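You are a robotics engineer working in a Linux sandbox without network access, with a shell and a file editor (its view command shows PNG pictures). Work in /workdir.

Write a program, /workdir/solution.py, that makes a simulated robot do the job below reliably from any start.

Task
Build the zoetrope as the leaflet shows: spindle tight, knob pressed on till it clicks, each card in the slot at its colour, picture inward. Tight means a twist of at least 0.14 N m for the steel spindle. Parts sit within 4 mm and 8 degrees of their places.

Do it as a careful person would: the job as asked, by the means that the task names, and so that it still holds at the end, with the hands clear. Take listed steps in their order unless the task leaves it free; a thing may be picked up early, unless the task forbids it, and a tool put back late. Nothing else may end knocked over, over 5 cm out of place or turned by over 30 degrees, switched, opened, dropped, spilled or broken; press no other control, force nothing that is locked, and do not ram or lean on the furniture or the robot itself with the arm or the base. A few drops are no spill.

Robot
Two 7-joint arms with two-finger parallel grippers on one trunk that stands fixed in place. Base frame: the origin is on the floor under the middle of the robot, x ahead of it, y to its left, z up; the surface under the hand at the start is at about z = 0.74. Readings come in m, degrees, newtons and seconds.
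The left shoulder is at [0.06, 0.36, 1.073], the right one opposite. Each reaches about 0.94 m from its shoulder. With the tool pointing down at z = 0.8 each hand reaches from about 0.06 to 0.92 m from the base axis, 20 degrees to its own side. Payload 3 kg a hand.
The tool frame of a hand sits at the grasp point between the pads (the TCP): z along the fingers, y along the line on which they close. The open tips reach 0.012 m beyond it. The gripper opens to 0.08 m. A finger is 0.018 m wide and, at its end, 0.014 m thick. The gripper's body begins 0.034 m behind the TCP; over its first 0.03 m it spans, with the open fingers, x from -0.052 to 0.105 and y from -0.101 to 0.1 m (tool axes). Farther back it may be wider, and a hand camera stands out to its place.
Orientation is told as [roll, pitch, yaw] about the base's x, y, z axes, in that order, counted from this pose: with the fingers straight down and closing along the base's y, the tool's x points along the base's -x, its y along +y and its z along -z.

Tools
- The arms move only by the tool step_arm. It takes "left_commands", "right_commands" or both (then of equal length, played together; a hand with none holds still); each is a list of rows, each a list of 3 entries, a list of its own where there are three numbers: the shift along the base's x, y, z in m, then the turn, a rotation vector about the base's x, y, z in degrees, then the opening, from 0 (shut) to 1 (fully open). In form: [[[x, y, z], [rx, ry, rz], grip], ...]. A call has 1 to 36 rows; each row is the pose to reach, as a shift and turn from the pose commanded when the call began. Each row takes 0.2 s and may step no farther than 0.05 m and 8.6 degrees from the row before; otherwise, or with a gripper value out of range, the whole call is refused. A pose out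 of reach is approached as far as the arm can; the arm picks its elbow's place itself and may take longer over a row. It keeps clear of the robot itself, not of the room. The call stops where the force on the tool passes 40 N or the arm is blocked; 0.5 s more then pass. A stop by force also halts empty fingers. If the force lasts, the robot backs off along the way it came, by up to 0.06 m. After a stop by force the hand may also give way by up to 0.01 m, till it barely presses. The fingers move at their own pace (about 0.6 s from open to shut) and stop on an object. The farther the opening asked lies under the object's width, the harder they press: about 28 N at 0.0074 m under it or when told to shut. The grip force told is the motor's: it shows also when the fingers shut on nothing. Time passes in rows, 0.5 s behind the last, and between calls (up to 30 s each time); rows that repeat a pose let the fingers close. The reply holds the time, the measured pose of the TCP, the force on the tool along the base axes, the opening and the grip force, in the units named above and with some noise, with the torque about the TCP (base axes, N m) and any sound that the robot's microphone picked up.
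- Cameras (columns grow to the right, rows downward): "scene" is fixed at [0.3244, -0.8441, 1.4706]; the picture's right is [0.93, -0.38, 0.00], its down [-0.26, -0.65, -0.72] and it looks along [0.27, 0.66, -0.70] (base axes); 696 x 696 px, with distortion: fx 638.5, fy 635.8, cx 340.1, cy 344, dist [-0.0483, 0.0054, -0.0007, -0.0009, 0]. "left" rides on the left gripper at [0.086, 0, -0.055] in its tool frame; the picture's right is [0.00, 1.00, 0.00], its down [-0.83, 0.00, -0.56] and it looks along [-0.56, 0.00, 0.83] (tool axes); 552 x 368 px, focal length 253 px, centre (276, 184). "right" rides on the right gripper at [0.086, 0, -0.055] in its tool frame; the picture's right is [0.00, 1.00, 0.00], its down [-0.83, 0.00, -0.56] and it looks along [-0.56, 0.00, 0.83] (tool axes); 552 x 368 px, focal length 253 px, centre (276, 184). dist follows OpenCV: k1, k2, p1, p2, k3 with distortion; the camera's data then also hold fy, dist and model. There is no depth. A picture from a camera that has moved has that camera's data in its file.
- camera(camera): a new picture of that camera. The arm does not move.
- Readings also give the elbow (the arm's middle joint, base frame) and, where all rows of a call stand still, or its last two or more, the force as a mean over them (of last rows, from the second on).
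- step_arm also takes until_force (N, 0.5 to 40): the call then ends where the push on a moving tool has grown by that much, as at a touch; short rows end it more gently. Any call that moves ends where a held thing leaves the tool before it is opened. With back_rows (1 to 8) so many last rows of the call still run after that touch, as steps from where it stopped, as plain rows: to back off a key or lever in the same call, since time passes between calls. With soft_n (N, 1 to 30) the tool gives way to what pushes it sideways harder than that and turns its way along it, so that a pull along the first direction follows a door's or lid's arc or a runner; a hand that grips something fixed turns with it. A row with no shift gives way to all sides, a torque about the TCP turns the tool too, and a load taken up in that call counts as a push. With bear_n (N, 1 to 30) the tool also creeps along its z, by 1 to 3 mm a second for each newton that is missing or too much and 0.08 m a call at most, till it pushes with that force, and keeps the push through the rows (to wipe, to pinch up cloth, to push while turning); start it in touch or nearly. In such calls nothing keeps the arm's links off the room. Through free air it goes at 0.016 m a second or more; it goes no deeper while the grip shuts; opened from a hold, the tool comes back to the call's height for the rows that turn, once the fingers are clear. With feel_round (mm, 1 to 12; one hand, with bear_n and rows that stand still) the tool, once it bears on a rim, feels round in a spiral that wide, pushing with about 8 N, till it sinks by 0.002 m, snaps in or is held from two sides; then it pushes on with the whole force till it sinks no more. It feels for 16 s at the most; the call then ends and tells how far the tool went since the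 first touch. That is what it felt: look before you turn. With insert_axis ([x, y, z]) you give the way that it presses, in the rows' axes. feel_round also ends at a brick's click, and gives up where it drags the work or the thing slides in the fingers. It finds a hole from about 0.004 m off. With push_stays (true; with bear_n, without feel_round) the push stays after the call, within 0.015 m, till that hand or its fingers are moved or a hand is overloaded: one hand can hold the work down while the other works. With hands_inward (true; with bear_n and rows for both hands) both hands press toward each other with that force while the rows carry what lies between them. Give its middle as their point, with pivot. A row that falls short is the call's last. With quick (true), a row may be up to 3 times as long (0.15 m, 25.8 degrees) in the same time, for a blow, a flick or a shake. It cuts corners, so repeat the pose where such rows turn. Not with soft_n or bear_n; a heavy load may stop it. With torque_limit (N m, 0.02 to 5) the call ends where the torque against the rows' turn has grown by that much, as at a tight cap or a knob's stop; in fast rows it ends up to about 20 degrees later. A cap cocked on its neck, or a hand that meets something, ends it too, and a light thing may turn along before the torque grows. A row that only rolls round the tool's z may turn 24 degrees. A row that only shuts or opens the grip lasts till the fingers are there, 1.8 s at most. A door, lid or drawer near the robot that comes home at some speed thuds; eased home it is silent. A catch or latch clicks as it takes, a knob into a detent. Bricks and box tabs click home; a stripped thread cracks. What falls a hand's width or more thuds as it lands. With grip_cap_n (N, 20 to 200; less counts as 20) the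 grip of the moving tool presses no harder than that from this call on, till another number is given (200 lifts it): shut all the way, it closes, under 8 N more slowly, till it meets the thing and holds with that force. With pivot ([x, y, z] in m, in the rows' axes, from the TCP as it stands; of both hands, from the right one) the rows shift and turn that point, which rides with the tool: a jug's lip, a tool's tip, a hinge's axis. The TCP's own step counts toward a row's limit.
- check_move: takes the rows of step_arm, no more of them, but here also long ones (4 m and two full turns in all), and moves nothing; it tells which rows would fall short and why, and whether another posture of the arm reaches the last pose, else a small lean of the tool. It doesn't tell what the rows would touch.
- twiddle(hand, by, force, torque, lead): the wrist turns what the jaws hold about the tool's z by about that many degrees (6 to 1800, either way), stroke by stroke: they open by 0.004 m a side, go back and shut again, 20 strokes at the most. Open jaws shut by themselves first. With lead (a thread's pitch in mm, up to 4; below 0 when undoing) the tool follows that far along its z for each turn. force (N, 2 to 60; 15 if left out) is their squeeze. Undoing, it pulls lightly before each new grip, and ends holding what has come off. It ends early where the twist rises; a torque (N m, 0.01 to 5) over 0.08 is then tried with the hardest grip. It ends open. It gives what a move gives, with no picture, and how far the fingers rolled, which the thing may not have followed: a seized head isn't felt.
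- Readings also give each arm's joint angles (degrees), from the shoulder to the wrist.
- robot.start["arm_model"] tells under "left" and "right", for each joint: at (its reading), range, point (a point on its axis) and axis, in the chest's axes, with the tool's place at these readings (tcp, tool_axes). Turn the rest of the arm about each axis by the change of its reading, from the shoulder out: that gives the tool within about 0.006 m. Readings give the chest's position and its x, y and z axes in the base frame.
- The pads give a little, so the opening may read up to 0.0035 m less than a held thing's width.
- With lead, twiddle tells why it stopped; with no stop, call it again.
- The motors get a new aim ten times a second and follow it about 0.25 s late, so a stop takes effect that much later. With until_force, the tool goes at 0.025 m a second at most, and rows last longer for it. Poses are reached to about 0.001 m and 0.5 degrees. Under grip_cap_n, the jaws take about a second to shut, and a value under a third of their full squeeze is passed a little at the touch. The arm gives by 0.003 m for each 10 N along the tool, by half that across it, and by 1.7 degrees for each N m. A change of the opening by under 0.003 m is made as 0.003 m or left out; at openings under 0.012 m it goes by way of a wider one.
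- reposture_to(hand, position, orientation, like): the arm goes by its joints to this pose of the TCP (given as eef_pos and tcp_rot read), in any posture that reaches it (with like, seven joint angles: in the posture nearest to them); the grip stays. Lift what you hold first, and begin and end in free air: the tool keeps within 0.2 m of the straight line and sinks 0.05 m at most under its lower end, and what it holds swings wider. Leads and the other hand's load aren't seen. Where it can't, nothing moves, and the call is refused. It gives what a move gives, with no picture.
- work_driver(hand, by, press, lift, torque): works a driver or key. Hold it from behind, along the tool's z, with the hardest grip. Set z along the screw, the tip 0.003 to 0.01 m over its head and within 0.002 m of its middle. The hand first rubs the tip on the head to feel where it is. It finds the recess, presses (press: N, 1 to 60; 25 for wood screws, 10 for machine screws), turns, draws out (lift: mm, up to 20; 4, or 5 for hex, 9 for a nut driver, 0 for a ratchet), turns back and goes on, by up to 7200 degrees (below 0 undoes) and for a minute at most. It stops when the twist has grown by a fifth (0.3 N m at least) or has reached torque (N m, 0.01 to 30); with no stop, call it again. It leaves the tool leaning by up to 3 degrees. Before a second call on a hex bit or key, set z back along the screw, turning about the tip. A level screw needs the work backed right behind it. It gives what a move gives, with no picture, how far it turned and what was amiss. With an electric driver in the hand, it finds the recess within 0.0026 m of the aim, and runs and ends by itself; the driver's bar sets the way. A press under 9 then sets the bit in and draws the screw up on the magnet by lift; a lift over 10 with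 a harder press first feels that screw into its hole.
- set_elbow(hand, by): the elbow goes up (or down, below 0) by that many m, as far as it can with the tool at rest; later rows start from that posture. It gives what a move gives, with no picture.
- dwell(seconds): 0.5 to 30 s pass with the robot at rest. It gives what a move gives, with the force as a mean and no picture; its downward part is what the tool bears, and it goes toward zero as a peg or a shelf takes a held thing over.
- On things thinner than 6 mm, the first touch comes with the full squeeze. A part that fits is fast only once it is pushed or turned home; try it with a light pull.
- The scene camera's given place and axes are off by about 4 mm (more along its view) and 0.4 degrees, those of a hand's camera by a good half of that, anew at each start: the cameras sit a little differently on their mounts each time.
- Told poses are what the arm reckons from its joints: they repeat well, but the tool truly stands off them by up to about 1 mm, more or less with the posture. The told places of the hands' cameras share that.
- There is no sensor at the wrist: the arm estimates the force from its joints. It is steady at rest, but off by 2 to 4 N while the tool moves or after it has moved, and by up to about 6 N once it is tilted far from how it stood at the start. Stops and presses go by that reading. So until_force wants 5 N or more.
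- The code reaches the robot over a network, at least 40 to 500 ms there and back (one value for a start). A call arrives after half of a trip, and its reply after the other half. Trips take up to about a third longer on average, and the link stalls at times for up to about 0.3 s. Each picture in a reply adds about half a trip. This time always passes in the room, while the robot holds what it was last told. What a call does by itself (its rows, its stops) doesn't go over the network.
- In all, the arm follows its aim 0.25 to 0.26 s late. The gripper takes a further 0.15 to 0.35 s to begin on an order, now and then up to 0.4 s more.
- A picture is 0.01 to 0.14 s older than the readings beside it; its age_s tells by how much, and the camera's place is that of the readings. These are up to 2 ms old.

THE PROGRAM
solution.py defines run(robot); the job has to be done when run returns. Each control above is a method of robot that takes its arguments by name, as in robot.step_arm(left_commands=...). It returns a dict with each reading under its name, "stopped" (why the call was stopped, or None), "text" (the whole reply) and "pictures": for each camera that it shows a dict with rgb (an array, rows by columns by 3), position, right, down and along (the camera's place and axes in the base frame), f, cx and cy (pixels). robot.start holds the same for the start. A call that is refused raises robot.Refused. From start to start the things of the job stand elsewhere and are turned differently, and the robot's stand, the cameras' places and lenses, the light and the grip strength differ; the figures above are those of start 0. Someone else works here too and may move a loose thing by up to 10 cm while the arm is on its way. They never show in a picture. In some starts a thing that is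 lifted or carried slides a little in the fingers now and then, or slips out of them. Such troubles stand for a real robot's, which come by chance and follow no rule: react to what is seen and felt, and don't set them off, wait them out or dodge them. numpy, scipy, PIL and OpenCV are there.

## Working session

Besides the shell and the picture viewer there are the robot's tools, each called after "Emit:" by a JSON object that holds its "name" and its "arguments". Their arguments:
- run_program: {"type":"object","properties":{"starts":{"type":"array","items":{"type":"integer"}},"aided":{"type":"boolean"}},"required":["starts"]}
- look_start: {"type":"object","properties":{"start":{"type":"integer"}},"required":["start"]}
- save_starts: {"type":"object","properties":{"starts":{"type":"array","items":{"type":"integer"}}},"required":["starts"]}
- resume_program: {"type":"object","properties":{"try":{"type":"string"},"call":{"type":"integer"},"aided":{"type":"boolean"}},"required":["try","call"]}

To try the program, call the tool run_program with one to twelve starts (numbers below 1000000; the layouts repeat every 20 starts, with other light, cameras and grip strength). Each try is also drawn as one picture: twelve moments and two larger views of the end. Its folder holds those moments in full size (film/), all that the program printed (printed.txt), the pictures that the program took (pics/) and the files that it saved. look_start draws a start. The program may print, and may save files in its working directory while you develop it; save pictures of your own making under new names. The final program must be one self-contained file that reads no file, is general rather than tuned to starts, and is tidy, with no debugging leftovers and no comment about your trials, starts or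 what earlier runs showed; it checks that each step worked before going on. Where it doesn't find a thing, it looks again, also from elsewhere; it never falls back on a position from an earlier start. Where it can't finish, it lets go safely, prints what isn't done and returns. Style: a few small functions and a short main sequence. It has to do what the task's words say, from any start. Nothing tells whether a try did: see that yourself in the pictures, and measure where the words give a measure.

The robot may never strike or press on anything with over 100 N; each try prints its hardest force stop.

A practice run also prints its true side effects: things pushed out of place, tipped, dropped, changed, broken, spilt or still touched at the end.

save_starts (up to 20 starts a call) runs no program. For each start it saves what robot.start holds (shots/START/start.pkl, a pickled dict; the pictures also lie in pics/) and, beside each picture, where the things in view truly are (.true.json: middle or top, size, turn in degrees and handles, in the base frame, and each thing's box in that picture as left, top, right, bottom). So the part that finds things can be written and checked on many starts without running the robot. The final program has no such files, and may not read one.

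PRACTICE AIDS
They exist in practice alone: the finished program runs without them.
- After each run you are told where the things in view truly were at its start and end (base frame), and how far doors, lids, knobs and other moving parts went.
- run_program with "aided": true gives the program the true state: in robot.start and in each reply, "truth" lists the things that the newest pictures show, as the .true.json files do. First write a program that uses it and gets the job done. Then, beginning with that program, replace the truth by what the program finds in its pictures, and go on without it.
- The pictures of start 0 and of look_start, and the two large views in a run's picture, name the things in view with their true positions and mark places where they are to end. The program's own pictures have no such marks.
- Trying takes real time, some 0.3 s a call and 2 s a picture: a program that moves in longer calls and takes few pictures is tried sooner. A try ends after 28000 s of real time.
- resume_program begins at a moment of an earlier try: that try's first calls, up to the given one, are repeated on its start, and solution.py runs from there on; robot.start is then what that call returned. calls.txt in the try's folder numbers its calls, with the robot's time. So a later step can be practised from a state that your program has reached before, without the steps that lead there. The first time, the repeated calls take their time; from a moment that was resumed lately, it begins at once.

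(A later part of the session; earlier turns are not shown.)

```bash
cd /workdir; cat sol/20_view.py sol/30_shapes.py
```

```text
class View:
    """A picture of a hand's camera, with its pose and without the hand's own fingers."""

    def __init__(self, arm, picture):
        self.arm, self.focal = arm, picture["f"]
        self.middle = np.array([picture["cx"], picture["cy"]]) - 0.5
        arm.shifts.append(picture["position"] - arm.tcp - arm.axes @ CAMERA)
        self.told = np.array(picture["position"], float)
        self.axes = Rotation.from_matrix(np.array([picture[key] for key in ("right", "down", "along")]).T).as_matrix()
        self.lab = cv2.cvtColor(np.float32(picture["rgb"]) / 255, cv2.COLOR_RGB2Lab)
        self.clear, self.fields, self.mount = np.ones(self.lab.shape[:2], np.float32), {}, None
        fingers = [[[x, side * (arm.width / 2 + y), z] for x in (-0.009, 0.009) for y, z in FINGER] for side in (-1, 1)]
        self.clear = self.without(arm.tcp + np.array(fingers) @ arm.axes.T).clear

    def without(self, bodies):
        """The picture with what some convex bodies hide left out."""
        view, clear = copy(self), self.clear.copy()
        for points in bodies:
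            cv2.fillConvexPoly(clear, cv2.convexHull(np.int32(self.project(points).clip(-9999, 9999).round())), 0)
        view.clear, view.fields = cv2.erode(clear, np.ones((5, 5)), borderValue=0), {}
        return view

    @property
    def eye(self):
        """The camera's place, with its mount's error and its offset from the tool's readings taken out."""
        if self.mount is not self.arm.mount:
            self.mount = self.arm.mount
            self.place = self.told - np.mean(self.arm.shifts[:12], axis=0) + self.axes @ self.mount[:3]
            self.rot = self.axes @ Rotation.from_rotvec(self.mount[3:]).as_matrix()
        return self.place

    def project(self, points):
        local = (points - self.eye) @ self.rot
        return self.focal * local[..., :2] / np.maximum(local[..., 2:], 0.001) + self.middle

    def normals(self, points, tangents):
        """Unit normals, in the picture, of the curves through the points."""
        along = self.project(points + 0.0001 * tangents) - self.project(points)
        return unit(along[..., ::-1] * [1, -1])

    def grain(self, blur):
        """The direction of the edge at each pixel, as a double angle, as long as it is distinct."""
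        if blur not in self.fields:
            smooth = cv2.GaussianBlur(self.lab, (0, 0), blur)
            dy, dx = np.gradient(smooth, axis=(0, 1))
            xx, yy, xy = (dx * dx).sum(2), (dy * dy).sum(2), (dx * dy).sum(2)
            weight = self.clear / (xx + yy + 3 * np.median(xx + yy) + 0.5 / blur ** 2)
            self.fields[blur] = np.dstack([(xx - yy) * weight, 2 * xy * weight])
        return self.fields[blur]


def unit(vectors):
    return vectors / np.maximum(np.linalg.norm(vectors, axis=-1, keepdims=True), 1e-12)


def sample(image, pixels):
    """Values of an image at an array of pixel places; zero outside it."""
    flat = np.float32(pixels).reshape(-1, 2)
    rows = np.resize(flat, (len(flat) // 1024 + 1, 1024, 2))
    values = cv2.remap(image, rows, None, cv2.INTER_LINEAR).reshape(rows.shape[0] * 1024, -1)
    return values[:len(flat)].reshape(pixels.shape[:-1] + image.shape[2:])


def circle(radius, height, middle=(0.0, 0.0)):
    """Points and tangents of a level circle."""
    angle = np.linspace(0, 2 * np.pi, int(np.clip(radius * 3000, 8, 96)), endpoint=False)
    cos, sin = np.cos(angle), np.sin(angle)
    return np.c_[middle[0] + radius * cos, middle[1] + radius * sin, height + 0 * cos, -sin, cos, 0 * cos]


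def line(start, end):
    """Points and tangents of a straight edge."""
    start, end = np.array(start, float), np.array(end, float)
    count = int(np.linalg.norm(end - start) / 0.002) + 1
    share = (np.arange(count)[:, None] + 0.5) / count
    return np.c_[start + share * (end - start), np.tile(unit(end - start), (count, 1))]


def slot_side(index):
    """From the dish's middle toward the dot and slot of a colour, in the dish's frame."""
    angle = np.radians(-30.0 * index)
    return np.array([np.cos(angle), np.sin(angle), 0.0])


class Turned:
    """A turned part: its profile as (radius, height) in mm from the bottom up, and further rims."""

    def __init__(self, name, width, profile, rims=()):
        self.name, self.width = name, width
        self.profile, self.rims = np.array(profile) / 1000, np.array(rims) / 1000
        self.radius = self.profile[:, 0].max()

    def outline(self, eye):
        """The edges that show from the eye, in the part's own frame."""
        radius, height = self.profile.T
        faces = unit(np.diff(self.profile, axis=0)[:, ::-1] * [1, -1])
        reach, side = np.hypot(*eye[:2]), np.arctan2(eye[1], eye[0])
        edges = [circle(*rim) for rim in self.rims]
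        for k in range(1, len(radius) - 1):
            rim = circle(radius[k], height[k])
            sight = np.c_[rim[:, :2] @ eye[:2] / radius[k] - radius[k], eye[2] - rim[:, 2]]
            sharp = faces[k - 1] @ faces[k] < 0.6
            edges.append(rim[sharp | ((sight @ faces[k - 1] > 0) != (sight @ faces[k] > 0))])
        for k in np.flatnonzero(faces[:, 0] > 0.01):
            cos = (radius[k] - faces[k, 1] / faces[k, 0] * (eye[2] - height[k])) / (reach + 1e-9)
            for angle in side + np.arccos(cos) * np.array([-1, 1]) if abs(cos) < 1 else ():
                edges.append(line(*[[r * np.cos(angle), r * np.sin(angle), z] for r, z in self.profile[k:k + 2]]))
        edges = np.vstack(edges)
        ray = edges[:, None, :3] + unit(eye - edges[:, :3])[:, None] * np.geomspace(0.001, 0.13, 40)[:, None]
        wall = np.interp(ray[..., 2], height + 1e-7 * np.arange(len(height)), radius)
        return edges[(np.hypot(ray[..., 0], ray[..., 1]) > wall - 0.0003).all(1)]

    def hull(self):
        """Points all over the part."""
        sides = np.vstack([line([*a, 0], [*b, 0]) for a, b in zip(self.profile, self.profile[1:])])
        return np.vstack([circle(r, z)[::2, :3] for r, z in sides[::2, :2]])


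class Dish:
    """The dish, told by its twelve dots and the top of its hub; its origin is under its middle."""
    name, width, radius = "dish", 0.03, 0.088

    def outline(self, eye):
        return np.vstack([circle(0.01, 0.0055, 0.056 * slot_side(k)) for k in range(12)] + [circle(0.015, 0.0295)])

    def hull(self):
        return np.vstack([circle(r, z)[:, :3] for r, z in [(0.088, 0), (0.088, 0.018), (0.07, 0.018), (0.015, 0.049)]])


class Card:
    """A card: its origin is in its top edge, y runs along that edge and the picture faces -x."""
    name, width, radius = "card", 0.002, 0.018
    sway = [[x, y, z] for y in (-0.018, 0.018) for x, z in ((-0.006, 0), (0.006, 0), (0, -0.075))]  # in a slot

    def outline(self, eye):
        face = 0.001 * np.sign(eye[0])
        edges = [line([x, -0.018, 0], [x, 0.018, 0]) for x in (-face, face)]
        for y in (-0.018, 0.018):
            shown = (-face, face) if eye[1] / y > 1 else (face,)
            edges += [line([x, y, -0.07], [x, y, 0]) for x in shown] + [line([-face, y, 0], [face, y, 0])]
        return np.vstack(edges)

    def hull(self):
        return self.outline(np.array([-1.0, 0.0, 0.0]))[::2, :3]


class Rack:
    """The cards' rack: a board with twelve slots. Its origin is amid them, and the pictures face -x."""
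    name, radius = "rack", 0.2
    slots = np.array([[x, y, 0.0] for x in (-0.099, -0.033, 0.033, 0.099) for y in (-0.072, 0.0, 0.072)])
    corners = np.array([[-0.1425, -0.125, 0], [0.1585, -0.125, 0], [0.1585, 0.125, 0], [-0.1425, 0.125, 0]])

    def outline(self, eye):
        edges = [line(slot + [x, -0.018, 0], slot + [x, 0.018, 0]) for slot in self.slots for x in (-0.0014, 0.0014)]
        for start, end in zip(self.corners, np.roll(self.corners, -1, 0)):
            levels = (0, TABLE - BOARD) if np.cross(end - start, eye - start)[2] < 0 else (0,)
            edges += [line(start + level * UP, end + level * UP) for level in levels]
        return np.vstack(edges)[::4]

    def hull(self):
        return area(self.corners[:2, 0], self.corners[1:3, 1], 0, 0.003)


class Polygon:
    """A flat outline."""

    def __init__(self, corners):
        self.corners = np.array(corners)
        self.edges = np.vstack([line(start, end) for start, end in zip(corners, np.roll(corners, -1, 0))])[::2]

    def outline(self, eye):
        return self.edges

    def hull(self):
        return self.edges[:, :3]


FOOT = Turned("foot", 0.04, [(0, 4.5), (65, 4.5), (65, 12), (20, 24.4), (20, 34), (0, 34)], [(4.1, 34)])
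SPINDLE = Turned("spindle", 0.008, [(0, -16.5), (3.9, -16.5), (3.9, -6.3), (14.1, -6.3), (14.1, 6.3), (3.9, 6.3),
                                    (3.9, 58.4), (0, 58.4)])
RING = Turned("ring", 0.024, [(0, -5), (11, -5), (12, -4), (12, 4), (11, 5), (0, 5)],
              [(4.5, -5), (4.5, 5), (11, -5), (11, 5)])
KNOB = Turned("knob", 0.024, [(0, -9), (9.4, -9), (11.8, -5.7), (11.8, 2.7), (9.6, 7.6), (0, 7.6)],
              [(4.2, -9), (9.4, -9)])
DISH, CARD, RACK = Dish(), Card(), Rack()
FALLEN = Polygon([[0, -0.018, -0.042], [0, 0.018, -0.042], [0, 0.018, 0.042], [0, -0.018, 0.042]])  # a card, any way up
SIDES = [Polygon(FALLEN.corners[[k - 1, k]]) for k in range(4)]
TABLE_EDGE = Polygon([[-0.07, 0, 0], [0.07, 0, 0]])


class Part:
    """A shape at a pose, with how well the pictures bear it out (0 to 1)."""

    def __init__(self, shape, pos, rot=np.eye(3), score=0.0):
        self.shape, self.pos, self.rot, self.score = shape, np.array(pos, float), rot, score
        self.axis = rot[:, 2]

    def at(self, local):
        return self.pos + np.asarray(local) @ self.rot.T

    def outline(self, view):
        edges = self.shape.outline((view.eye - self.pos) @ self.rot)
        return self.at(edges[:, :3]), edges[:, 3:] @ self.rot.T


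def grid(span, step):
    steps = np.arange(-round(span / step), round(span / step) + 1) * step
    return np.stack(np.meshgrid(steps, steps, [0.0], indexing="ij"), -1).reshape(-1, 3)


def scan(part, views, shifts, blur=1.5):
    """The part at that one of the shifts where the pictures' edges agree best with its outline."""
    total, seen, count = np.zeros(len(shifts)), 1e-6, 0
    for view in views:
        points, tangents = part.outline(view)
        nx, ny = view.normals(points, tangents).T
        lengths = np.linalg.norm(np.cross(tangents, unit(points - view.eye)), axis=1)
        pixels = view.project(points + shifts[:, None])
        total += (sample(view.grain(blur), pixels) * np.c_[nx * nx - ny * ny, 2 * nx * ny]).sum(2) @ lengths
        seen += sample(view.clear, pixels) @ lengths
        count = max(count, lengths.sum())
    scores = total / (seen + 0.25 * count)
    return Part(part.shape, part.pos + shifts[scores.argmax()], part.rot, scores.max())


def nearest_edges(view, points, tangents, reach):
    """For outline points: the picture's best edge across each, its normal and its weight."""
    pixels, normals = view.project(points), view.normals(points, tangents)
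    steps = np.arange(-reach - 1.5, reach + 1.6, 0.5)
    across = pixels[:, None] + steps[:, None] * normals[:, None]
    tones = sum(sample(view.lab, across + side * normals[:, None, ::-1] * [1, -1]) for side in (-1, 0, 1)) / 3
    slope = np.linalg.norm(tones[:, 4:] - tones[:, :-4], axis=2)
    tops = (slope[:, 1:-1] >= slope[:, :-2]) & (slope[:, 1:-1] > slope[:, 2:])
    merit = tops * np.sqrt(slope[:, 1:-1]) * np.exp(-(steps[3:-3] / reach) ** 2)
    pick = merit.argmax(1) + 1
    low, top, high = (slope[np.arange(len(pick)), pick + k] for k in (-1, 0, 1))
    offset = steps[pick + 2] + np.clip(0.25 * (high - low) / np.maximum(2 * top - low - high, 1e-6), -1, 1)
    weight = (merit.max(1) > 0) * np.minimum(top / 12, 1) * (sample(view.clear, pixels) > 0.99)
    return pixels + offset[:, None] * normals, normals, weight


def fit(part, views, spread, axes=np.eye(3), calibrate=None, reaches=(6, 4, 3, 2, 2)):
    """Bring the part's outline onto the edges in the pictures.

    spread tells how far it may shift and turn along the axes; with calibrate, that arm's camera
    mount is fitted too.
    """
    spread = np.r_[spread[:3], np.radians(spread[3:]), [0.003] * 3, [0.008] * 3]
    free = np.flatnonzero(spread[:12 if calibrate else 6])

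    def posed(values):
        change = np.zeros(12)
        change[free] = values * spread[free]
        if calibrate:
            calibrate.mount = change[6:]
        turn = Rotation.from_rotvec(axes @ change[3:6]).as_matrix()
        return Part(part.shape, part.pos + axes @ change[:3], turn @ part.rot)

    def misses(values):
        moved = posed(values)
        rows = [((view.project(moved.at(local)) - pixels) * normals).sum(1) * weight
                for view, local, pixels, normals, weight in matches]
        rows = np.concatenate(rows) / (0.25 * reach)
        return np.r_[np.sign(rows) * np.sqrt(np.log1p(rows ** 2)), values]

    values = np.zeros(len(free))
    for reach in reaches:
        now, matches = posed(values), []
        for view in views:
            points, tangents = now.outline(view)
            matches.append((view, (points - now.pos) @ now.rot, *nearest_edges(view, points, tangents, reach)))
        values = least_squares(misses, values, method="lm", xtol=1e-4, ftol=1e-4).x
    return scan(posed(values), views, grid(0, 1), blur=1.0)
```

```bash
cd /workdir; cat sol/40_find.py; cat dev/off.py; cat dev/t_ls.py; ls runs | tail -30
```

```text
def turned(yaw, tilt=0.0):
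    """A part's axes: its own axis tilted from the vertical toward the heading yaw."""
    return Rotation.from_euler("ZY", [yaw, tilt], degrees=True).as_matrix()


def area(xs, ys, height, step):
    return np.stack(np.meshgrid(np.arange(*xs, step), np.arange(*ys, step), [height]), -1).reshape(-1, 3)


def apart(a, b):
    """Distance on the level."""
    return np.linalg.norm((a - b)[..., :2], axis=-1)


def blurred(image, sigma):
    return cv2.GaussianBlur(np.float32(image), (0, 0), sigma)


def redness(view, sigma=2):
    return blurred(view.lab[..., 1] / (view.lab[..., 0] + 20), sigma)


def yellowness(view, sigma=2):
    return blurred((view.lab[..., 2] - 0.5 * abs(view.lab[..., 1])) / (view.lab[..., 0] + 20), sigma)


def glitter(view):
    """High where edges of all directions meet on something small and colourless."""
    grain = view.grain(1.0)
    mixed = blurred(np.linalg.norm(grain, axis=2), 5) - np.linalg.norm(blurred(grain, 5), axis=2)
    mixed *= blurred(np.hypot(view.lab[..., 1], view.lab[..., 2]) < 16, 4)
    return mixed - blurred(mixed, 25)


def from_above(views, measure, points, rank=0.5):
    """A measure of the pictures at points in space, at that rank among the views that see each."""
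    values = []
    for view in views:
        pixels = view.project(points)
        values.append(np.where(sample(view.clear, pixels) > 0.99, sample(measure(view), pixels), np.inf))
    values = np.sort(values, axis=0)
    chosen = np.int32(np.maximum(np.isfinite(values).sum(0) - 1, 0) * rank)
    return np.nan_to_num(np.take_along_axis(values, chosen[None], 0)[0], posinf=0.0)


def facing(views, point, count=3):
    """The nearest views that show a point; the nearest of all, if none does."""
    views = sorted(views, key=lambda view: np.linalg.norm(view.eye - point))
    seeing = [view for view in views if sample(view.clear, view.project(point + grid(0.01, 0.01))).mean() > 0.6]
    return seeing[:count] or views[:1]


def ranked(parts):
    return sorted(parts, key=lambda part: -part.score)


def standing(part):
    return abs(part.axis[2]) > 0.8


def refit(part, views):
    """Fit a part at rest, keeping what its rest settles."""
    if not standing(part):
        return fit(part, views, [0.004, 0.004, 0.0007, 8, 8, 8])
    if part.shape is CARD:
        return fit(part, views, [0.003, 0.003, 0, 0, 1.5, 2], part.rot)
    if abs(part.axis[2]) < 0.9999:
        return fit(part, views, [0.004] * 3 + [4, 4, 4 * (part.shape is DISH)], reaches=(8, 6, 4, 3, 2, 2))
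    return fit(part, views, [0.004, 0.004, 0, 0, 0, 4 * (part.shape in (DISH, RACK))])


def follow(part, views, span=0.006):
    """The part as the pictures show it now, if it is within a span of where it was."""
    return refit(scan(part, views, grid(span, 0.001)), views)


def tipped(part, tilt, yaw, rise):
    """A part tipped toward a heading and raised."""
    return Part(part.shape, part.pos + rise * UP, turned(yaw, tilt) @ turned(-yaw) @ part.rot)


def best_of(trials, views, span):
    """The best fit of a part near any of some poses."""
    trials = ranked(scan(trial, views, grid(span, max(span / 8, 0.002)), 2.0) for trial in trials)
    if trials[0].shape is SPINDLE:  # its long shaft calls for finer steps
        trials = [Part(SPINDLE, trial.pos, turned(yaw) @ trial.rot @ turned(0, tilt * (not standing(trial))))
                  for trial in trials[:10] for yaw, tilt in product((-4, 0, 4), repeat=2)]
        trials = ranked(scan(trial, views, grid(0.002, 0.001)) for trial in trials)
    return ranked(refit(trial, views) for trial in trials[:4])[0]


def rests(shape, level):
    """The ways a small part can come to rest on a level: the height of its origin and its axes."""
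    if shape is SPINDLE:
        lying = [(level + 0.015, turned(yaw, tilt)) for tilt in (78, 101) for yaw in range(0, 360, 12)]
        return [(level + z, turned(0)) for z in (0.007, 0.017)] + lying  # its stub in a hole, or on the level
    flat = [(0.005, turned(0))] if shape is RING else [(0.009, turned(0)), (0.009, turned(0, 180))]
    return [(level + z, rot) for z, rot in flat + [(0.012, turned(yaw, 90)) for yaw in range(0, 180, 15)]]


def spot_small(shape, views, points, levels, count):
    """Finds of the spindle, ring or knob among the points, on any of the levels."""
    values = from_above(views, {SPINDLE: glitter, RING: yellowness, KNOB: redness}[shape], points)
    finds, highest = [], values.max()
    while len(finds) < count and values.max() > 0.4 * highest:
        spot, value = points[values.argmax()], values.max()
        values[apart(points, spot) < 0.02] = 0
        trials = [Part(shape, [*spot[:2], z], rot) for level in levels for z, rot in rests(shape, level)]
        find = best_of(trials, facing(views, spot), 0.024 if shape is SPINDLE else 0.012)
        if shape is not SPINDLE:
            find.score *= min(1.0, value / 0.5) ** 2
        elif any(from_above(facing(views, spot), tint, find.pos[None], 1.0) > 0.4 for tint in (redness, yellowness)):
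            find.score *= 0.6  # steel has no colour
        finds.append(find)
    return finds


def spot_foot(views, points):
    red = from_above(views, lambda view: redness(view, 12), points)
    foot = Part(FOOT, [*points[red.argmax()][:2], TABLE])
    views = facing(views, foot.pos)
    return follow(scan(foot, views, grid(0.051, 0.003), 2.5), views, 0.003)


def spot_dish(views, points, level):
    """The dish on a level: the place and turn at which its ring of dots shows their colours."""
    ring = np.array([0.056 * slot_side(k / 6) for k in range(72)])
    places = np.c_[points[:, :2], np.full(len(points), level + 0.0055)][:, None] + ring
    tones, weights = 0.0, 1e-6
    for view in views:
        pixels = view.project(places)
        clear = sample(view.clear, pixels)[..., None]
        tones, weights = tones + clear * sample(view.lab, pixels), weights + clear
    tones = (tones / weights)[:, (np.arange(72)[:, None] + 6 * np.arange(12)) % 72]
    tones -= tones.mean(2, keepdims=True)
    match = np.einsum("pykc,kc->py", tones, TONES - TONES.mean(0)) / (np.sqrt((tones ** 2).sum((2, 3))) + 50)
    place, turn = np.unravel_index(match.argmax(), match.shape)
    dish = Part(DISH, [*points[place][:2], level], turned(-5.0 * turn))
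    return follow(dish, facing(views, dish.pos))


def spot_loose_dish(views, points):
    """The dish, flat on the table or the board or with one side up on something."""
    flats = [spot_dish(views, points, level) for level in (BOARD, TABLE)]
    flat = ranked(flats)[0]
    if flat.score > 0.72 or not views[0].arm.mount.any():  # only a calibrated camera tells a tilt
        return flat
    trials = [tipped(dish, tilt, yaw, DISH.radius * np.sin(np.radians(tilt)))
              for dish in flats for tilt in (4, 9, 15, 22, 30) for yaw in range(0, 360, 30)]
    aslant = best_of(trials, facing(views, flat.pos), 0.016)
    return aslant if aslant.score > flat.score + 0.05 else flat


def spot_wood(views, points):
    """The points that lie on the wooden boards."""
    values = from_above(views, lambda view: yellowness(view, 0.7), points, rank=0.0)
    return points[values > np.percentile(values, [30, 95]).mean()]


def spot_rack(views, near):
    trials = ranked(scan(Part(RACK, [*near, BOARD], turned(yaw)), views, grid(0.2, 0.008), 4.0)
                    for yaw in range(-40, 41, 4))
    return ranked(follow(trial, views) for trial in trials[:3])[0]


def racked(rack, index):
    """A card as it stands in a slot of the rack."""
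    return Part(CARD, rack.at(RACK.slots[index]) + (RACK_TOP - BOARD) * UP, rack.rot)


def slot_of(dish, colour):
    """The card of a colour as it is to stand in the dish, its picture inward."""
    side = dish.rot @ slot_side(list(COLOURS).index(colour))
    return Part(CARD, np.r_[(dish.pos + SLOT_RING * side)[:2], SEATS["card"]], turned(heading(side)))


def leaning(card, leans):
    """An upright card at each of some leans in its slot."""
    return [Part(CARD, card.at([0.084 * np.sin(np.radians(lean)), 0, 0]), card.rot @ turned(0, lean)) for lean in leans]


def card_patch(card, view, top, bottom):
    """The tones of a card's face between two depths under its top edge."""
    across, down = np.meshgrid(np.linspace(-0.012, 0.012, 12), np.linspace(-top, -bottom, 8))
    return sample(view.lab, view.project(card.at(np.c_[0 * down.ravel(), across.ravel(), down.ravel()])))


def card_tone(card, views):
    """A card's colour, freed of the light on it by the white of its picture."""
    tones = []
    for view in facing(views, card.pos - 0.03 * UP):
        colour = np.median(card_patch(card, view, 0.01, 0.03), axis=0)
        white = np.percentile(card_patch(card, view, 0.044, 0.06)[:, 0], 75)
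        tones.append((colour + [16, 0, 0]) * np.clip(102 / (white + 16), 0.8, 1.5) - [16, 0, 0])
    return np.median(tones, axis=0)


def across(card, view, measure, depths):
    """A measure of a picture at depths under a card's top edge: left of its middle, in its middle and right of it."""
    return sample(measure, view.project(card.at([[[0, y, -depth] for depth in depths] for y in (-0.01, 0, 0.01)])))


def ball(card, view, depths=np.arange(0.038, 0.064, 0.001)):
    """How plainly the red ball of a card's picture shows on the face that is turned to the camera, and how far down."""
    left, middle, right = across(card, view, redness(view, 1), depths)
    contrast = np.maximum(middle - np.maximum(left, right).clip(0), 1e-6)
    return contrast.max(), np.average(depths, weights=contrast ** 4)


def picture_way(card, view):
    """1 if the face turned to the camera shows its picture upright, -1 if upside down, 0 if no picture shows.

    Upright, the ball is at the card's middle or lower, and the card's colour is over it and white under it.
    """
    contrast, depth = ball(card, view, np.arange(0.022, 0.064, 0.001))
    chroma = np.hypot(view.lab[..., 1], view.lab[..., 2]) / (view.lab[..., 0] + 16)
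    over, under = across(card, view, chroma, (0.028, 0.056))[::2].mean(0)
    return (contrast > BALL) * np.sign(over - under + 70 * (depth - 0.042))


def name_cards(cards, views, colours):
    """Give each of the colours the key of the card that suits it."""
    tones = np.reshape([card_tone(card, views) for card in cards.values()], (-1, 1, 3))
    cost = np.linalg.norm(tones - np.reshape([COLOURS[colour] for colour in colours], (-1, 3)), axis=2)
    return {colours[j]: list(cards)[i] for i, j in zip(*linear_sum_assignment(cost ** 2)) if cost[i, j] < 40}


def likeness(view, colour):
    """How well each pixel suits a card's colour, in light or shade (0 to 1)."""
    tones, wanted = blurred(view.lab, 1.5) + [16, 0, 0], np.add(COLOURS[colour], [16, 0, 0])
    hue = np.linalg.norm(tones[..., 1:] / tones[..., :1] - wanted[1:] / wanted[0], axis=2)
    shade = np.log(tones[..., 0] / wanted[0]) + 0.08
    return np.float32(np.exp(-(hue / (0.12 + 0.3 * np.hypot(*wanted[1:]) / wanted[0])) ** 2 - (shade / 0.4) ** 2))


def card_end(card, way):
    """A loose card with its origin in the end that points one way."""
    rot = card.rot if card.axis @ way > 0 else card.rot * [1, -1, -1]
    return Part(CARD, card.pos + 0.042 * rot[:, 2], rot)


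def spot_gripped(arm, part, view, swivel):
    """A part in its own hand's picture and tool frame, near where a swivel between the pads and a slide put it."""
    part = arm.carried(Part(part.shape, turned(0, swivel) @ part.pos, turned(0, swivel) @ part.rot))
    part = scan(part, [view], np.arange(0.002, -0.015, -0.0005)[:, None] * UP, 1.0)
    return arm.in_tool(fit(part, [view], [0.0007, 0.0003, 0.002, 0.3, 1, 0], arm.axes, reaches=(4, 3, 2, 2)))


def spot_held(arm, views):
    """The card that hangs from an arm's fingers, its x away from the cameras."""
    rot, shifts = turned(-90 * arm.sign), grid(0.018, 0.0015)[:, [0, 2, 1]] @ arm.axes.T
    tilts = [Rotation.from_rotvec(arm.axes[:, 1] * tilt, degrees=True).as_matrix() for tilt in range(-30, 31, 3)]
    trials = [scan(Part(FALLEN, arm.tcp - 0.036 * tilt @ UP, tilt @ rot), views, shifts) for tilt in tilts]
    return fit(ranked(trials)[0], views, [0.002, 0.0003, 0.002, 0, 2, 0], arm.axes)


def falls():
    """The ways a fallen card can rest: the level under it, the height of its middle and its axes."""
    tilts = [(lean, 0) for lean in (35, 55, 72, 90)] + [(lean, side) for lean in (0, 17) for side in (-18, 0, 18)]
    tilts = [(level, *tilt) for level in (TABLE, BOARD, 0.804) for tilt in tilts] + [(TABLE, 30, 90), (TABLE, 60, 90)]
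    for level, *tilt in tilts:
        for yaw in range(0, 360, 15):
            rot = Rotation.from_euler("ZYX", [yaw, *tilt], degrees=True).as_matrix()
            yield level, level + abs(rot[2]) @ [0.001, 0.018, 0.042], rot


def spot_fallen(views, middle, span, colour, dish):
    """The best find of a card within a span of a place, by its outline and by the colour of its plain ends."""
    maps = {view: np.dstack([likeness(view, colour) * view.clear, view.clear]) for view in views}
    ends, shifts = [[0, y, z] for y in (-0.01, 0.01) for z in (-0.035, 0.035)], grid(span, 0.006)
    fronts = lambda card: [view for view in views if abs(unit(view.eye - card.pos) @ card.rot[:, 0]) > 0.25]

    def suits(card, shifts=grid(0, 1)):
        values = [sample(maps[view], view.project(card.at(ends) + shifts[:, None])).mean(1) for view in fronts(card)]
        like, seen = sum(values, np.zeros((len(shifts), 2))).T
        return like / (seen + 0.3)

    trials = [Part(FALLEN, middle)]
    for level, height, rot in falls():
        card = Part(FALLEN, [*middle[:2], height], rot)
        near = shifts[(suits(card, shifts) > 0.25) & ((level <= BOARD) | (apart(middle + shifts, dish.pos) < 0.09))]
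        if len(near):
            trials.append(scan(card, fronts(card), near, 3.0))
            trials[-1].score *= np.sqrt(suits(trials[-1])[0])
    finds = [fit(card, views, [0.006] * 3 + [8] * 3, reaches=(8, 6, 4, 3, 2)) for card in ranked(trials)[:12]]
    for card in finds:  # one side may be hidden
        sides = sorted(scan(Part(side, card.pos, card.rot), fronts(card), grid(0, 1), 1.0).score for side in SIDES)
        card.score = (sides[1] + np.mean(sides)) / 2 * np.sqrt(suits(card)[0])
    return ranked(finds)[0]
# offline helpers: exec the solution parts, load pickles as Views
import sys,glob,pickle,os,time,numpy as np,cv2
os.chdir('/workdir')
for _f in sorted(glob.glob('sol/*.py')): exec(compile(open(_f).read(),_f,'exec'))
np.set_printoptions(precision=4,suppress=True,linewidth=200)
class FArm:
    def __init__(s,side): s.side=side; s.shifts=[]; s.mount=np.zeros(6)
ARMS={}
def load(f):
    d=pickle.load(open(f,'rb')); h=d['cam']; key=(os.path.dirname(f).split('_')[-1],h)
    a=ARMS.setdefault(key,FArm(h)); r=d['read']
    a.tcp=np.array(r[h+'_eef_pos']); a.axes=frame(*r[h+'_tcp_rot'][::-1]); a.width=r[h+'_width']
    if 'mount' in d: a.mount=d['mount']; a.shifts=list(d['shifts'])
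    v=View(a,d); v.d=d; v.name=os.path.basename(f)[:-4]; v.rgb=d['rgb']; v.tcp,v.tool=a.tcp,a.axes; return v
def loads(pat):
    vs=[load(f) for f in sorted(glob.glob('runs/'+pat+'.pkl'))]
    for v in vs: v.mount=None
    return vs
def truth(vs,n):
    for v in vs[::-1]:
        for t in v.d['truth'] or []:
            if t['name'].endswith(n) or t['name'].startswith(n+' '): return t
def crop(v,P,pts=None,half=.03,size=300,txt=''):
    c=v.project(np.array(P)); h=half*v.focal/np.linalg.norm(np.array(P)-v.eye); s=size/(2*h)
    M=np.array([[s,0,size/2-s*c[0]],[0,s,size/2-s*c[1]]]); im=cv2.warpAffine(np.ascontiguousarray(v.rgb[...,::-1]),M,(size,size),flags=cv2.INTER_CUBIC)
    if pts is not None:
        for q in v.project(pts): cv2.circle(im,tuple(np.int32(np.round((M@[*q,1])*16)).tolist()),16,(0,255,0),-1,cv2.LINE_AA,4)
    cv2.putText(im,txt or v.name,(3,12),0,.4,(0,255,255),1); return im
def sheet(ims,cols,out):
    H=max(i.shape[0] for i in ims);W=max(i.shape[1] for i in ims); S=np.zeros((H*((len(ims)+cols-1)//cols),W*cols,3),np.uint8)
    for k,i in enumerate(ims): S[k//cols*H:k//cols*H+i.shape[0],k%cols*W:k%cols*W+i.shape[1]]=i if i.ndim==3 else i[...,None]
    cv2.imwrite('v/'+out+'.png',S)
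def cal(s,h):
    vs=loads(f'018_start{s}/p*{h}_cal')
    if vs: fit(Part(FOOT,np.r_[truth(vs,'foot')['centre'][:2],.74]),vs,[.01,.01,0,0,0,0],calibrate=vs[0].arm,reaches=(10,6,4,3,2,2))
SH={s.name:s for s in (FOOT,SPINDLE,RING,KNOB,DISH,CARD)}
def held(v):
    n,p,r=v.d['held']; return Part(SH[n],v.tcp+v.tool@p,v.tool@r)
def get(run,*ns): return [loads(f'{run}/p{n:03d}*')[0] for n in ns]
def show(v,part,half=.03,size=300): return crop(v,part.pos,part.outline(v)[0][::2],half,size,v.name[:24])
import json
def png(f,width=0.0,arm=None):
    d=json.load(open(f[:-4]+'.json')); d['rgb']=cv2.imread(f)[...,::-1].copy()
    for k in ('position','right','down','along'): d[k]=np.array(d[k],float)
    a=arm or FArm('left'); cam=np.array([d['right'],d['down'],d['along']]).T
    loc=np.array([[0,1,0],[-SIGHT[2],0,SIGHT[0]],SIGHT]).T
    a.axes=cam@loc.T; a.tcp=d['position']-a.axes@CAMERA; a.width=width
    v=View(a,d); v.rgb=d['rgb']; v.name=os.path.basename(f)[:-4]; v.tcp,v.tool=a.tcp,a.axes; return v
exec(open('dev/off.py').read())
run,a,b=sys.argv[1],int(sys.argv[2]),int(sys.argv[3])
for f in sorted(glob.glob(f'runs/{run}/pics/*.png'),key=lambda f:int(os.path.basename(f).split('_')[0])):
    n=int(os.path.basename(f).split('_')[0])
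    if a<=n<=b and 'scene' not in f:
        d=json.load(open(f[:-4]+'.json')); cam=np.array([d['right'],d['down'],d['along']]).T
        loc=np.array([[0,1,0],[-SIGHT[2],0,SIGHT[0]],SIGHT]).T; ax=cam@loc.T; tcp=np.array(d['position'])-ax@CAMERA
        ang=Rotation.from_matrix(ax@np.diag([-1.,1,-1])).as_euler('ZYX',degrees=True); al=np.array(d['along']); hit=np.array(d['position'])+al*(.755-d['position'][2])/al[2]
        print(os.path.basename(f)[:-4],tcp.round(3),ang.round(),'aim',hit[:2].round(2),d.get('t',''))
052_start208
052_start210
052_start211
052_start213
052_start215
052_start217
053_start1020
053_start1021
053_start1022
053_start1023
053_start1024
053_start1025
053_start1026
053_start1027
053_start1028
053_start1029
053_start1030
053_start1037
054_start1031
054_start1032
054_start1033
054_start1034
054_start1035
054_start1036
054_start1038
054_start1039
054_start1041
054_start1044
054_start1046
054_start1050
```

```bash
cd /workdir; for s in 1033 1035 1039 1038 1041 1050; do echo == $s; cat runs/054_start$s/printed.txt | cut -c1-150 | uniq -c | head -40; done; ls runs/054_start1039; head -c 1500 runs/054_start1039/calls.txt; wc -l runs/054_start10*/calls.txt
```

```text
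== 1033
      1 tightening: the spindle does not feel tight
      1 ring: the ring is no longer where it was
      1 ring: the ring is not in its place
      1 grey: the left arm stopped in row 10 (left hand): the held thing left the tool; the commanded pose is now the measured one
      1 grey: the grey card is not in its slot
      1 grey: the fallen card is not to be got at
      1 grey: the right arm stopped in row 16 (left hand): the force on the tool passed its limit at 40 N (the readings are from after the stop) (hand on the 
      1 grey: the grey card is not in its slot
      1 grey: the right arm does not reach
      1 grey: the grey card is not in its slot
      1 grey: the right arm does not reach
      1 grey: the grey card is not in its slot
      1 grey: the right arm does not reach
      1 grey: the grey card is not in its slot
      1 grey: the right arm does not reach
      1 grey: the grey card is not in its slot
      1 grey: the right arm does not reach
      1 grey: the grey card is not in its slot
      1 grey: the right arm does not reach
      1 grey: the grey card is not in its slot
      1 grey: the right arm does not reach
      1 grey: the grey card is not in its slot
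      1 grey: the right arm does not reach
      1 grey: the grey card is not in its slot
      1 grey: the right arm does not reach
      1 grey: the grey card is not in its slot
      1 grey: the right arm does not reach
      1 grey: the grey card is not in its slot
      1 grey: the right arm does not reach
      1 grey: the grey card is not in its slot
      1 Not done: grey
== 1035
      1 spindle: the right arm stopped in row 6 (right hand): the held thing left the tool; the commanded pose is now the measured one
      1 spindle: the spindle is not in its place
      1 red: the left arm stopped in row 6 (left hand): the held thing left the tool; the commanded pose is now the measured one
      1 red: the red card is not in its slot
      1 brown: the left arm stopped in row 10 (left hand): the held thing left the tool; the commanded pose is now the measured one
      1 brown: the brown card is not in its slot
      1 brown: the right arm does not reach
      1 brown: the brown card is not in its slot
      1 brown: the right arm does not reach
      1 brown: the brown card is not in its slot
      1 brown: the right arm does not reach
      1 brown: the brown card is not in its slot
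      1 brown: the right arm does not reach
      1 brown: the brown card is not in its slot
      1 brown: the right arm does not reach
      1 brown: the brown card is not in its slot
      1 brown: the right arm does not reach
      1 brown: the brown card is not in its slot
      1 brown: the right arm does not reach
      1 brown: the brown card is not in its slot
      1 brown: the fingers missed the card
      1 brown: the brown card is not in its slot
      1 brown: the right arm does not reach
      1 brown: the brown card is not in its slot
      1 brown: the right arm does not reach
      1 brown: the brown card is not in its slot
      1 brown: the right arm stopped in row 18 (right hand): the force on the tool passed its limit at 40 N (the readings are from after the stop) (hand on th
      1 brown: the brown card is not in its slot
      1 brown: the right arm stopped in row 18 (right hand): the force on the tool passed its limit at 40 N (the readings are from after the stop) (hand on th
      1 brown: the brown card is not in its slot
      1 brown: the right arm does not reach
      1 brown: the brown card is not in its slot
      1 brown: the right arm stopped in row 18 (right hand): the force on the tool passed its limit at 40 N (the readings are from after the stop) (hand on th
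      1 brown: the brown card is not in its slot
      1 brown: the right arm does not reach
      1 brown: the brown card is not in its slot
      1 brown: the right arm does not reach
      1 brown: the brown card is not in its slot
      1 brown: the right arm stopped in row 18 (right hand): the force on the tool passed its limit at 40 N (the readings are from after the stop) (hand on th
      1 brown: the brown card is not in its slot
== 1039
      1 teal: the left arm stopped in row 4 (left hand): the held thing left the tool; the commanded pose is now the measured one
      1 teal: the teal card is not in its slot
      1 teal: the fallen card is not to be got at
      1 blue: the left arm stopped in row 15 (left hand): the held thing left the tool; the commanded pose is now the measured one
      1 blue: the blue card is not in its slot
      1 brown: the left arm stopped in row 8 (left hand): the held thing left the tool; the commanded pose is now the measured one
      1 brown: the brown card is not in its slot
      1 brown: the fallen card is not to be got at
     12 teal: the right arm does not reach
     12 brown: the right arm does not reach
     12 teal: the right arm does not reach
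     12 brown: the right arm does not reach
      1 parking: the right arm does not reach
      1 Not done: teal, brown
== 1038
      1 black: the left arm stopped in row 19 (left hand): the held thing left the tool; the commanded pose is now the measured one
      1 black: the black card is not in its slot
      3 black: the card is not to be found
      1 Not done: black
== 1041
      1 spindle: the right arm stopped in row 9 (right hand): the held thing left the tool; the commanded pose is now the measured one
      1 spindle: the spindle is not in its place
      1 spindle: the right arm stopped in row 6 (right hand): the held thing left the tool; the commanded pose is now the measured one
      1 spindle: the spindle is not in its place
      1 knob: the knob is no longer where it was
      1 knob: the knob is not in its place
      1 red: the left arm stopped in row 11 (left hand): the held thing left the tool; the commanded pose is now the measured one
      1 red: the red card is not in its slot
      1 red: the red card is no longer where it was
      1 red: the red card is not in its slot
      1 red: the fallen card is not to be got at
      1 brown: the brown card is no longer where it was
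      1 brown: the brown card is not in its slot
      1 brown: the card is not to be found
      1 red: the red card is no longer where it was
      1 red: the red card is not in its slot
      1 red: the red card is no longer where it was
      1 red: the red card is not in its slot
      1 red: the fallen card is not to be got at
      1 brown: the fingers met something before the card
      1 brown: the brown card is not in its slot
      1 brown: the fingers met something before the card
      1 brown: the brown card is not in its slot
      1 brown: the fingers met something before the card
      1 brown: the brown card is not in its slot
      1 brown: the fingers met something before the card
      1 brown: the brown card is not in its slot
      1 brown: the brown card is no longer where it was
      1 brown: the brown card is not in its slot
      1 brown: the card is not to be found
      1 red: the red card is no longer where it was
      1 red: the red card is not in its slot
      1 red: the red card is no longer where it was
      1 red: the red card is not in its slot
      1 red: the fallen card is not to be got at
      1 brown: the brown card is no longer where it was
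      1 brown: the brown card is not in its slot
      1 brown: the left arm does not reach
      1 brown: the brown card is not in its slot
      1 brown: the left arm does not reach
== 1050
      1 right camera: the pictures of the foot disagree
      5 right camera: the right arm does not reach
      1 Not done: right camera, left camera, spindle, screwing, tightening, ring, dish, knob, click, red, orange, yellow, green, teal, blue, purple, pink, bro
calls.txt
film
film.png
pics
printed.txt
solution.py
1 1.0 s step_arm
2 2.4 s reposture_to
3 5.7 s step_arm
4 5.9 s camera
5 8.1 s step_arm
6 8.3 s camera
7 10.7 s step_arm
8 10.9 s camera
9 13.0 s step_arm
10 13.2 s camera
11 15.6 s step_arm
12 15.8 s camera
13 17.9 s step_arm
14 18.1 s camera
15 42.7 s step_arm
16 45.3 s reposture_to
17 47.0 s step_arm
18 47.1 s camera
19 49.3 s step_arm
20 49.5 s camera
21 51.8 s step_arm
22 52.0 s camera
23 54.1 s step_arm
24 54.3 s camera
25 61.0 s step_arm
26 62.6 s reposture_to
27 65.8 s step_arm
28 66.0 s camera
29 68.2 s step_arm
30 68.3 s camera
31 70.1 s step_arm
32 70.3 s camera
33 73.8 s step_arm
34 74.0 s camera
35 77.6 s step_arm
36 77.8 s camera
37 79.5 s step_arm
38 79.7 s camera
39 81.6 s step_arm
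40 85.5 s reposture_to
41 88.8 s step_arm
42 89.0 s camera
43 91.2 s step_arm
44 91.4 s camera
45 93.1 s step_arm
46 93.3 s camera
47 96.8 s step_arm
48 97.0 s camera
49 100.6 s step_arm
50 100.7 s camera
51 102.5 s step_arm
52 102.7 s camera
53 104.6 s step_arm
54 108.5 s reposture_to
55 111.0 s step_arm
56 111.1 s camera
57 114.3 s step_arm
58 114.4 s camera
59 121.5 s step_arm
60 121.7 s camera
61 123.0 s step_arm
62 125.3 s step_arm
63 126.5 s step_arm
64 126.7 s camera
65 128.7 s step_arm
66 134.3 s step_arm
67 137.5 s step_arm
68 137.7 s camera
69 138.9 s step_arm
70 140.0 s step_arm
71 141.5 s step_arm
72 146.6 s step_arm
73 151.0 s step_arm
74 153.1 s step_arm
75 154.6 s step_arm
76 155.7 s step_arm
77 155.8 s camera
78 157.1 s step_arm
79 159.3 s step_arm
80 161.8 s step_arm   457 runs/054_start1031/calls.txt
   443 runs/054_start1032/calls.txt
   902 runs/054_start1033/calls.txt
   481 runs/054_start1034/calls.txt
  1157 runs/054_start1035/calls.txt
   458 runs/054_start1036/calls.txt
   752 runs/054_start1038/calls.txt
  1306 runs/054_start1039/calls.txt
  1140 runs/054_start1041/calls.txt
   480 runs/054_start1044/calls.txt
   509 runs/054_start1046/calls.txt
    76 runs/054_start1050/calls.txt
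  8161 total
```

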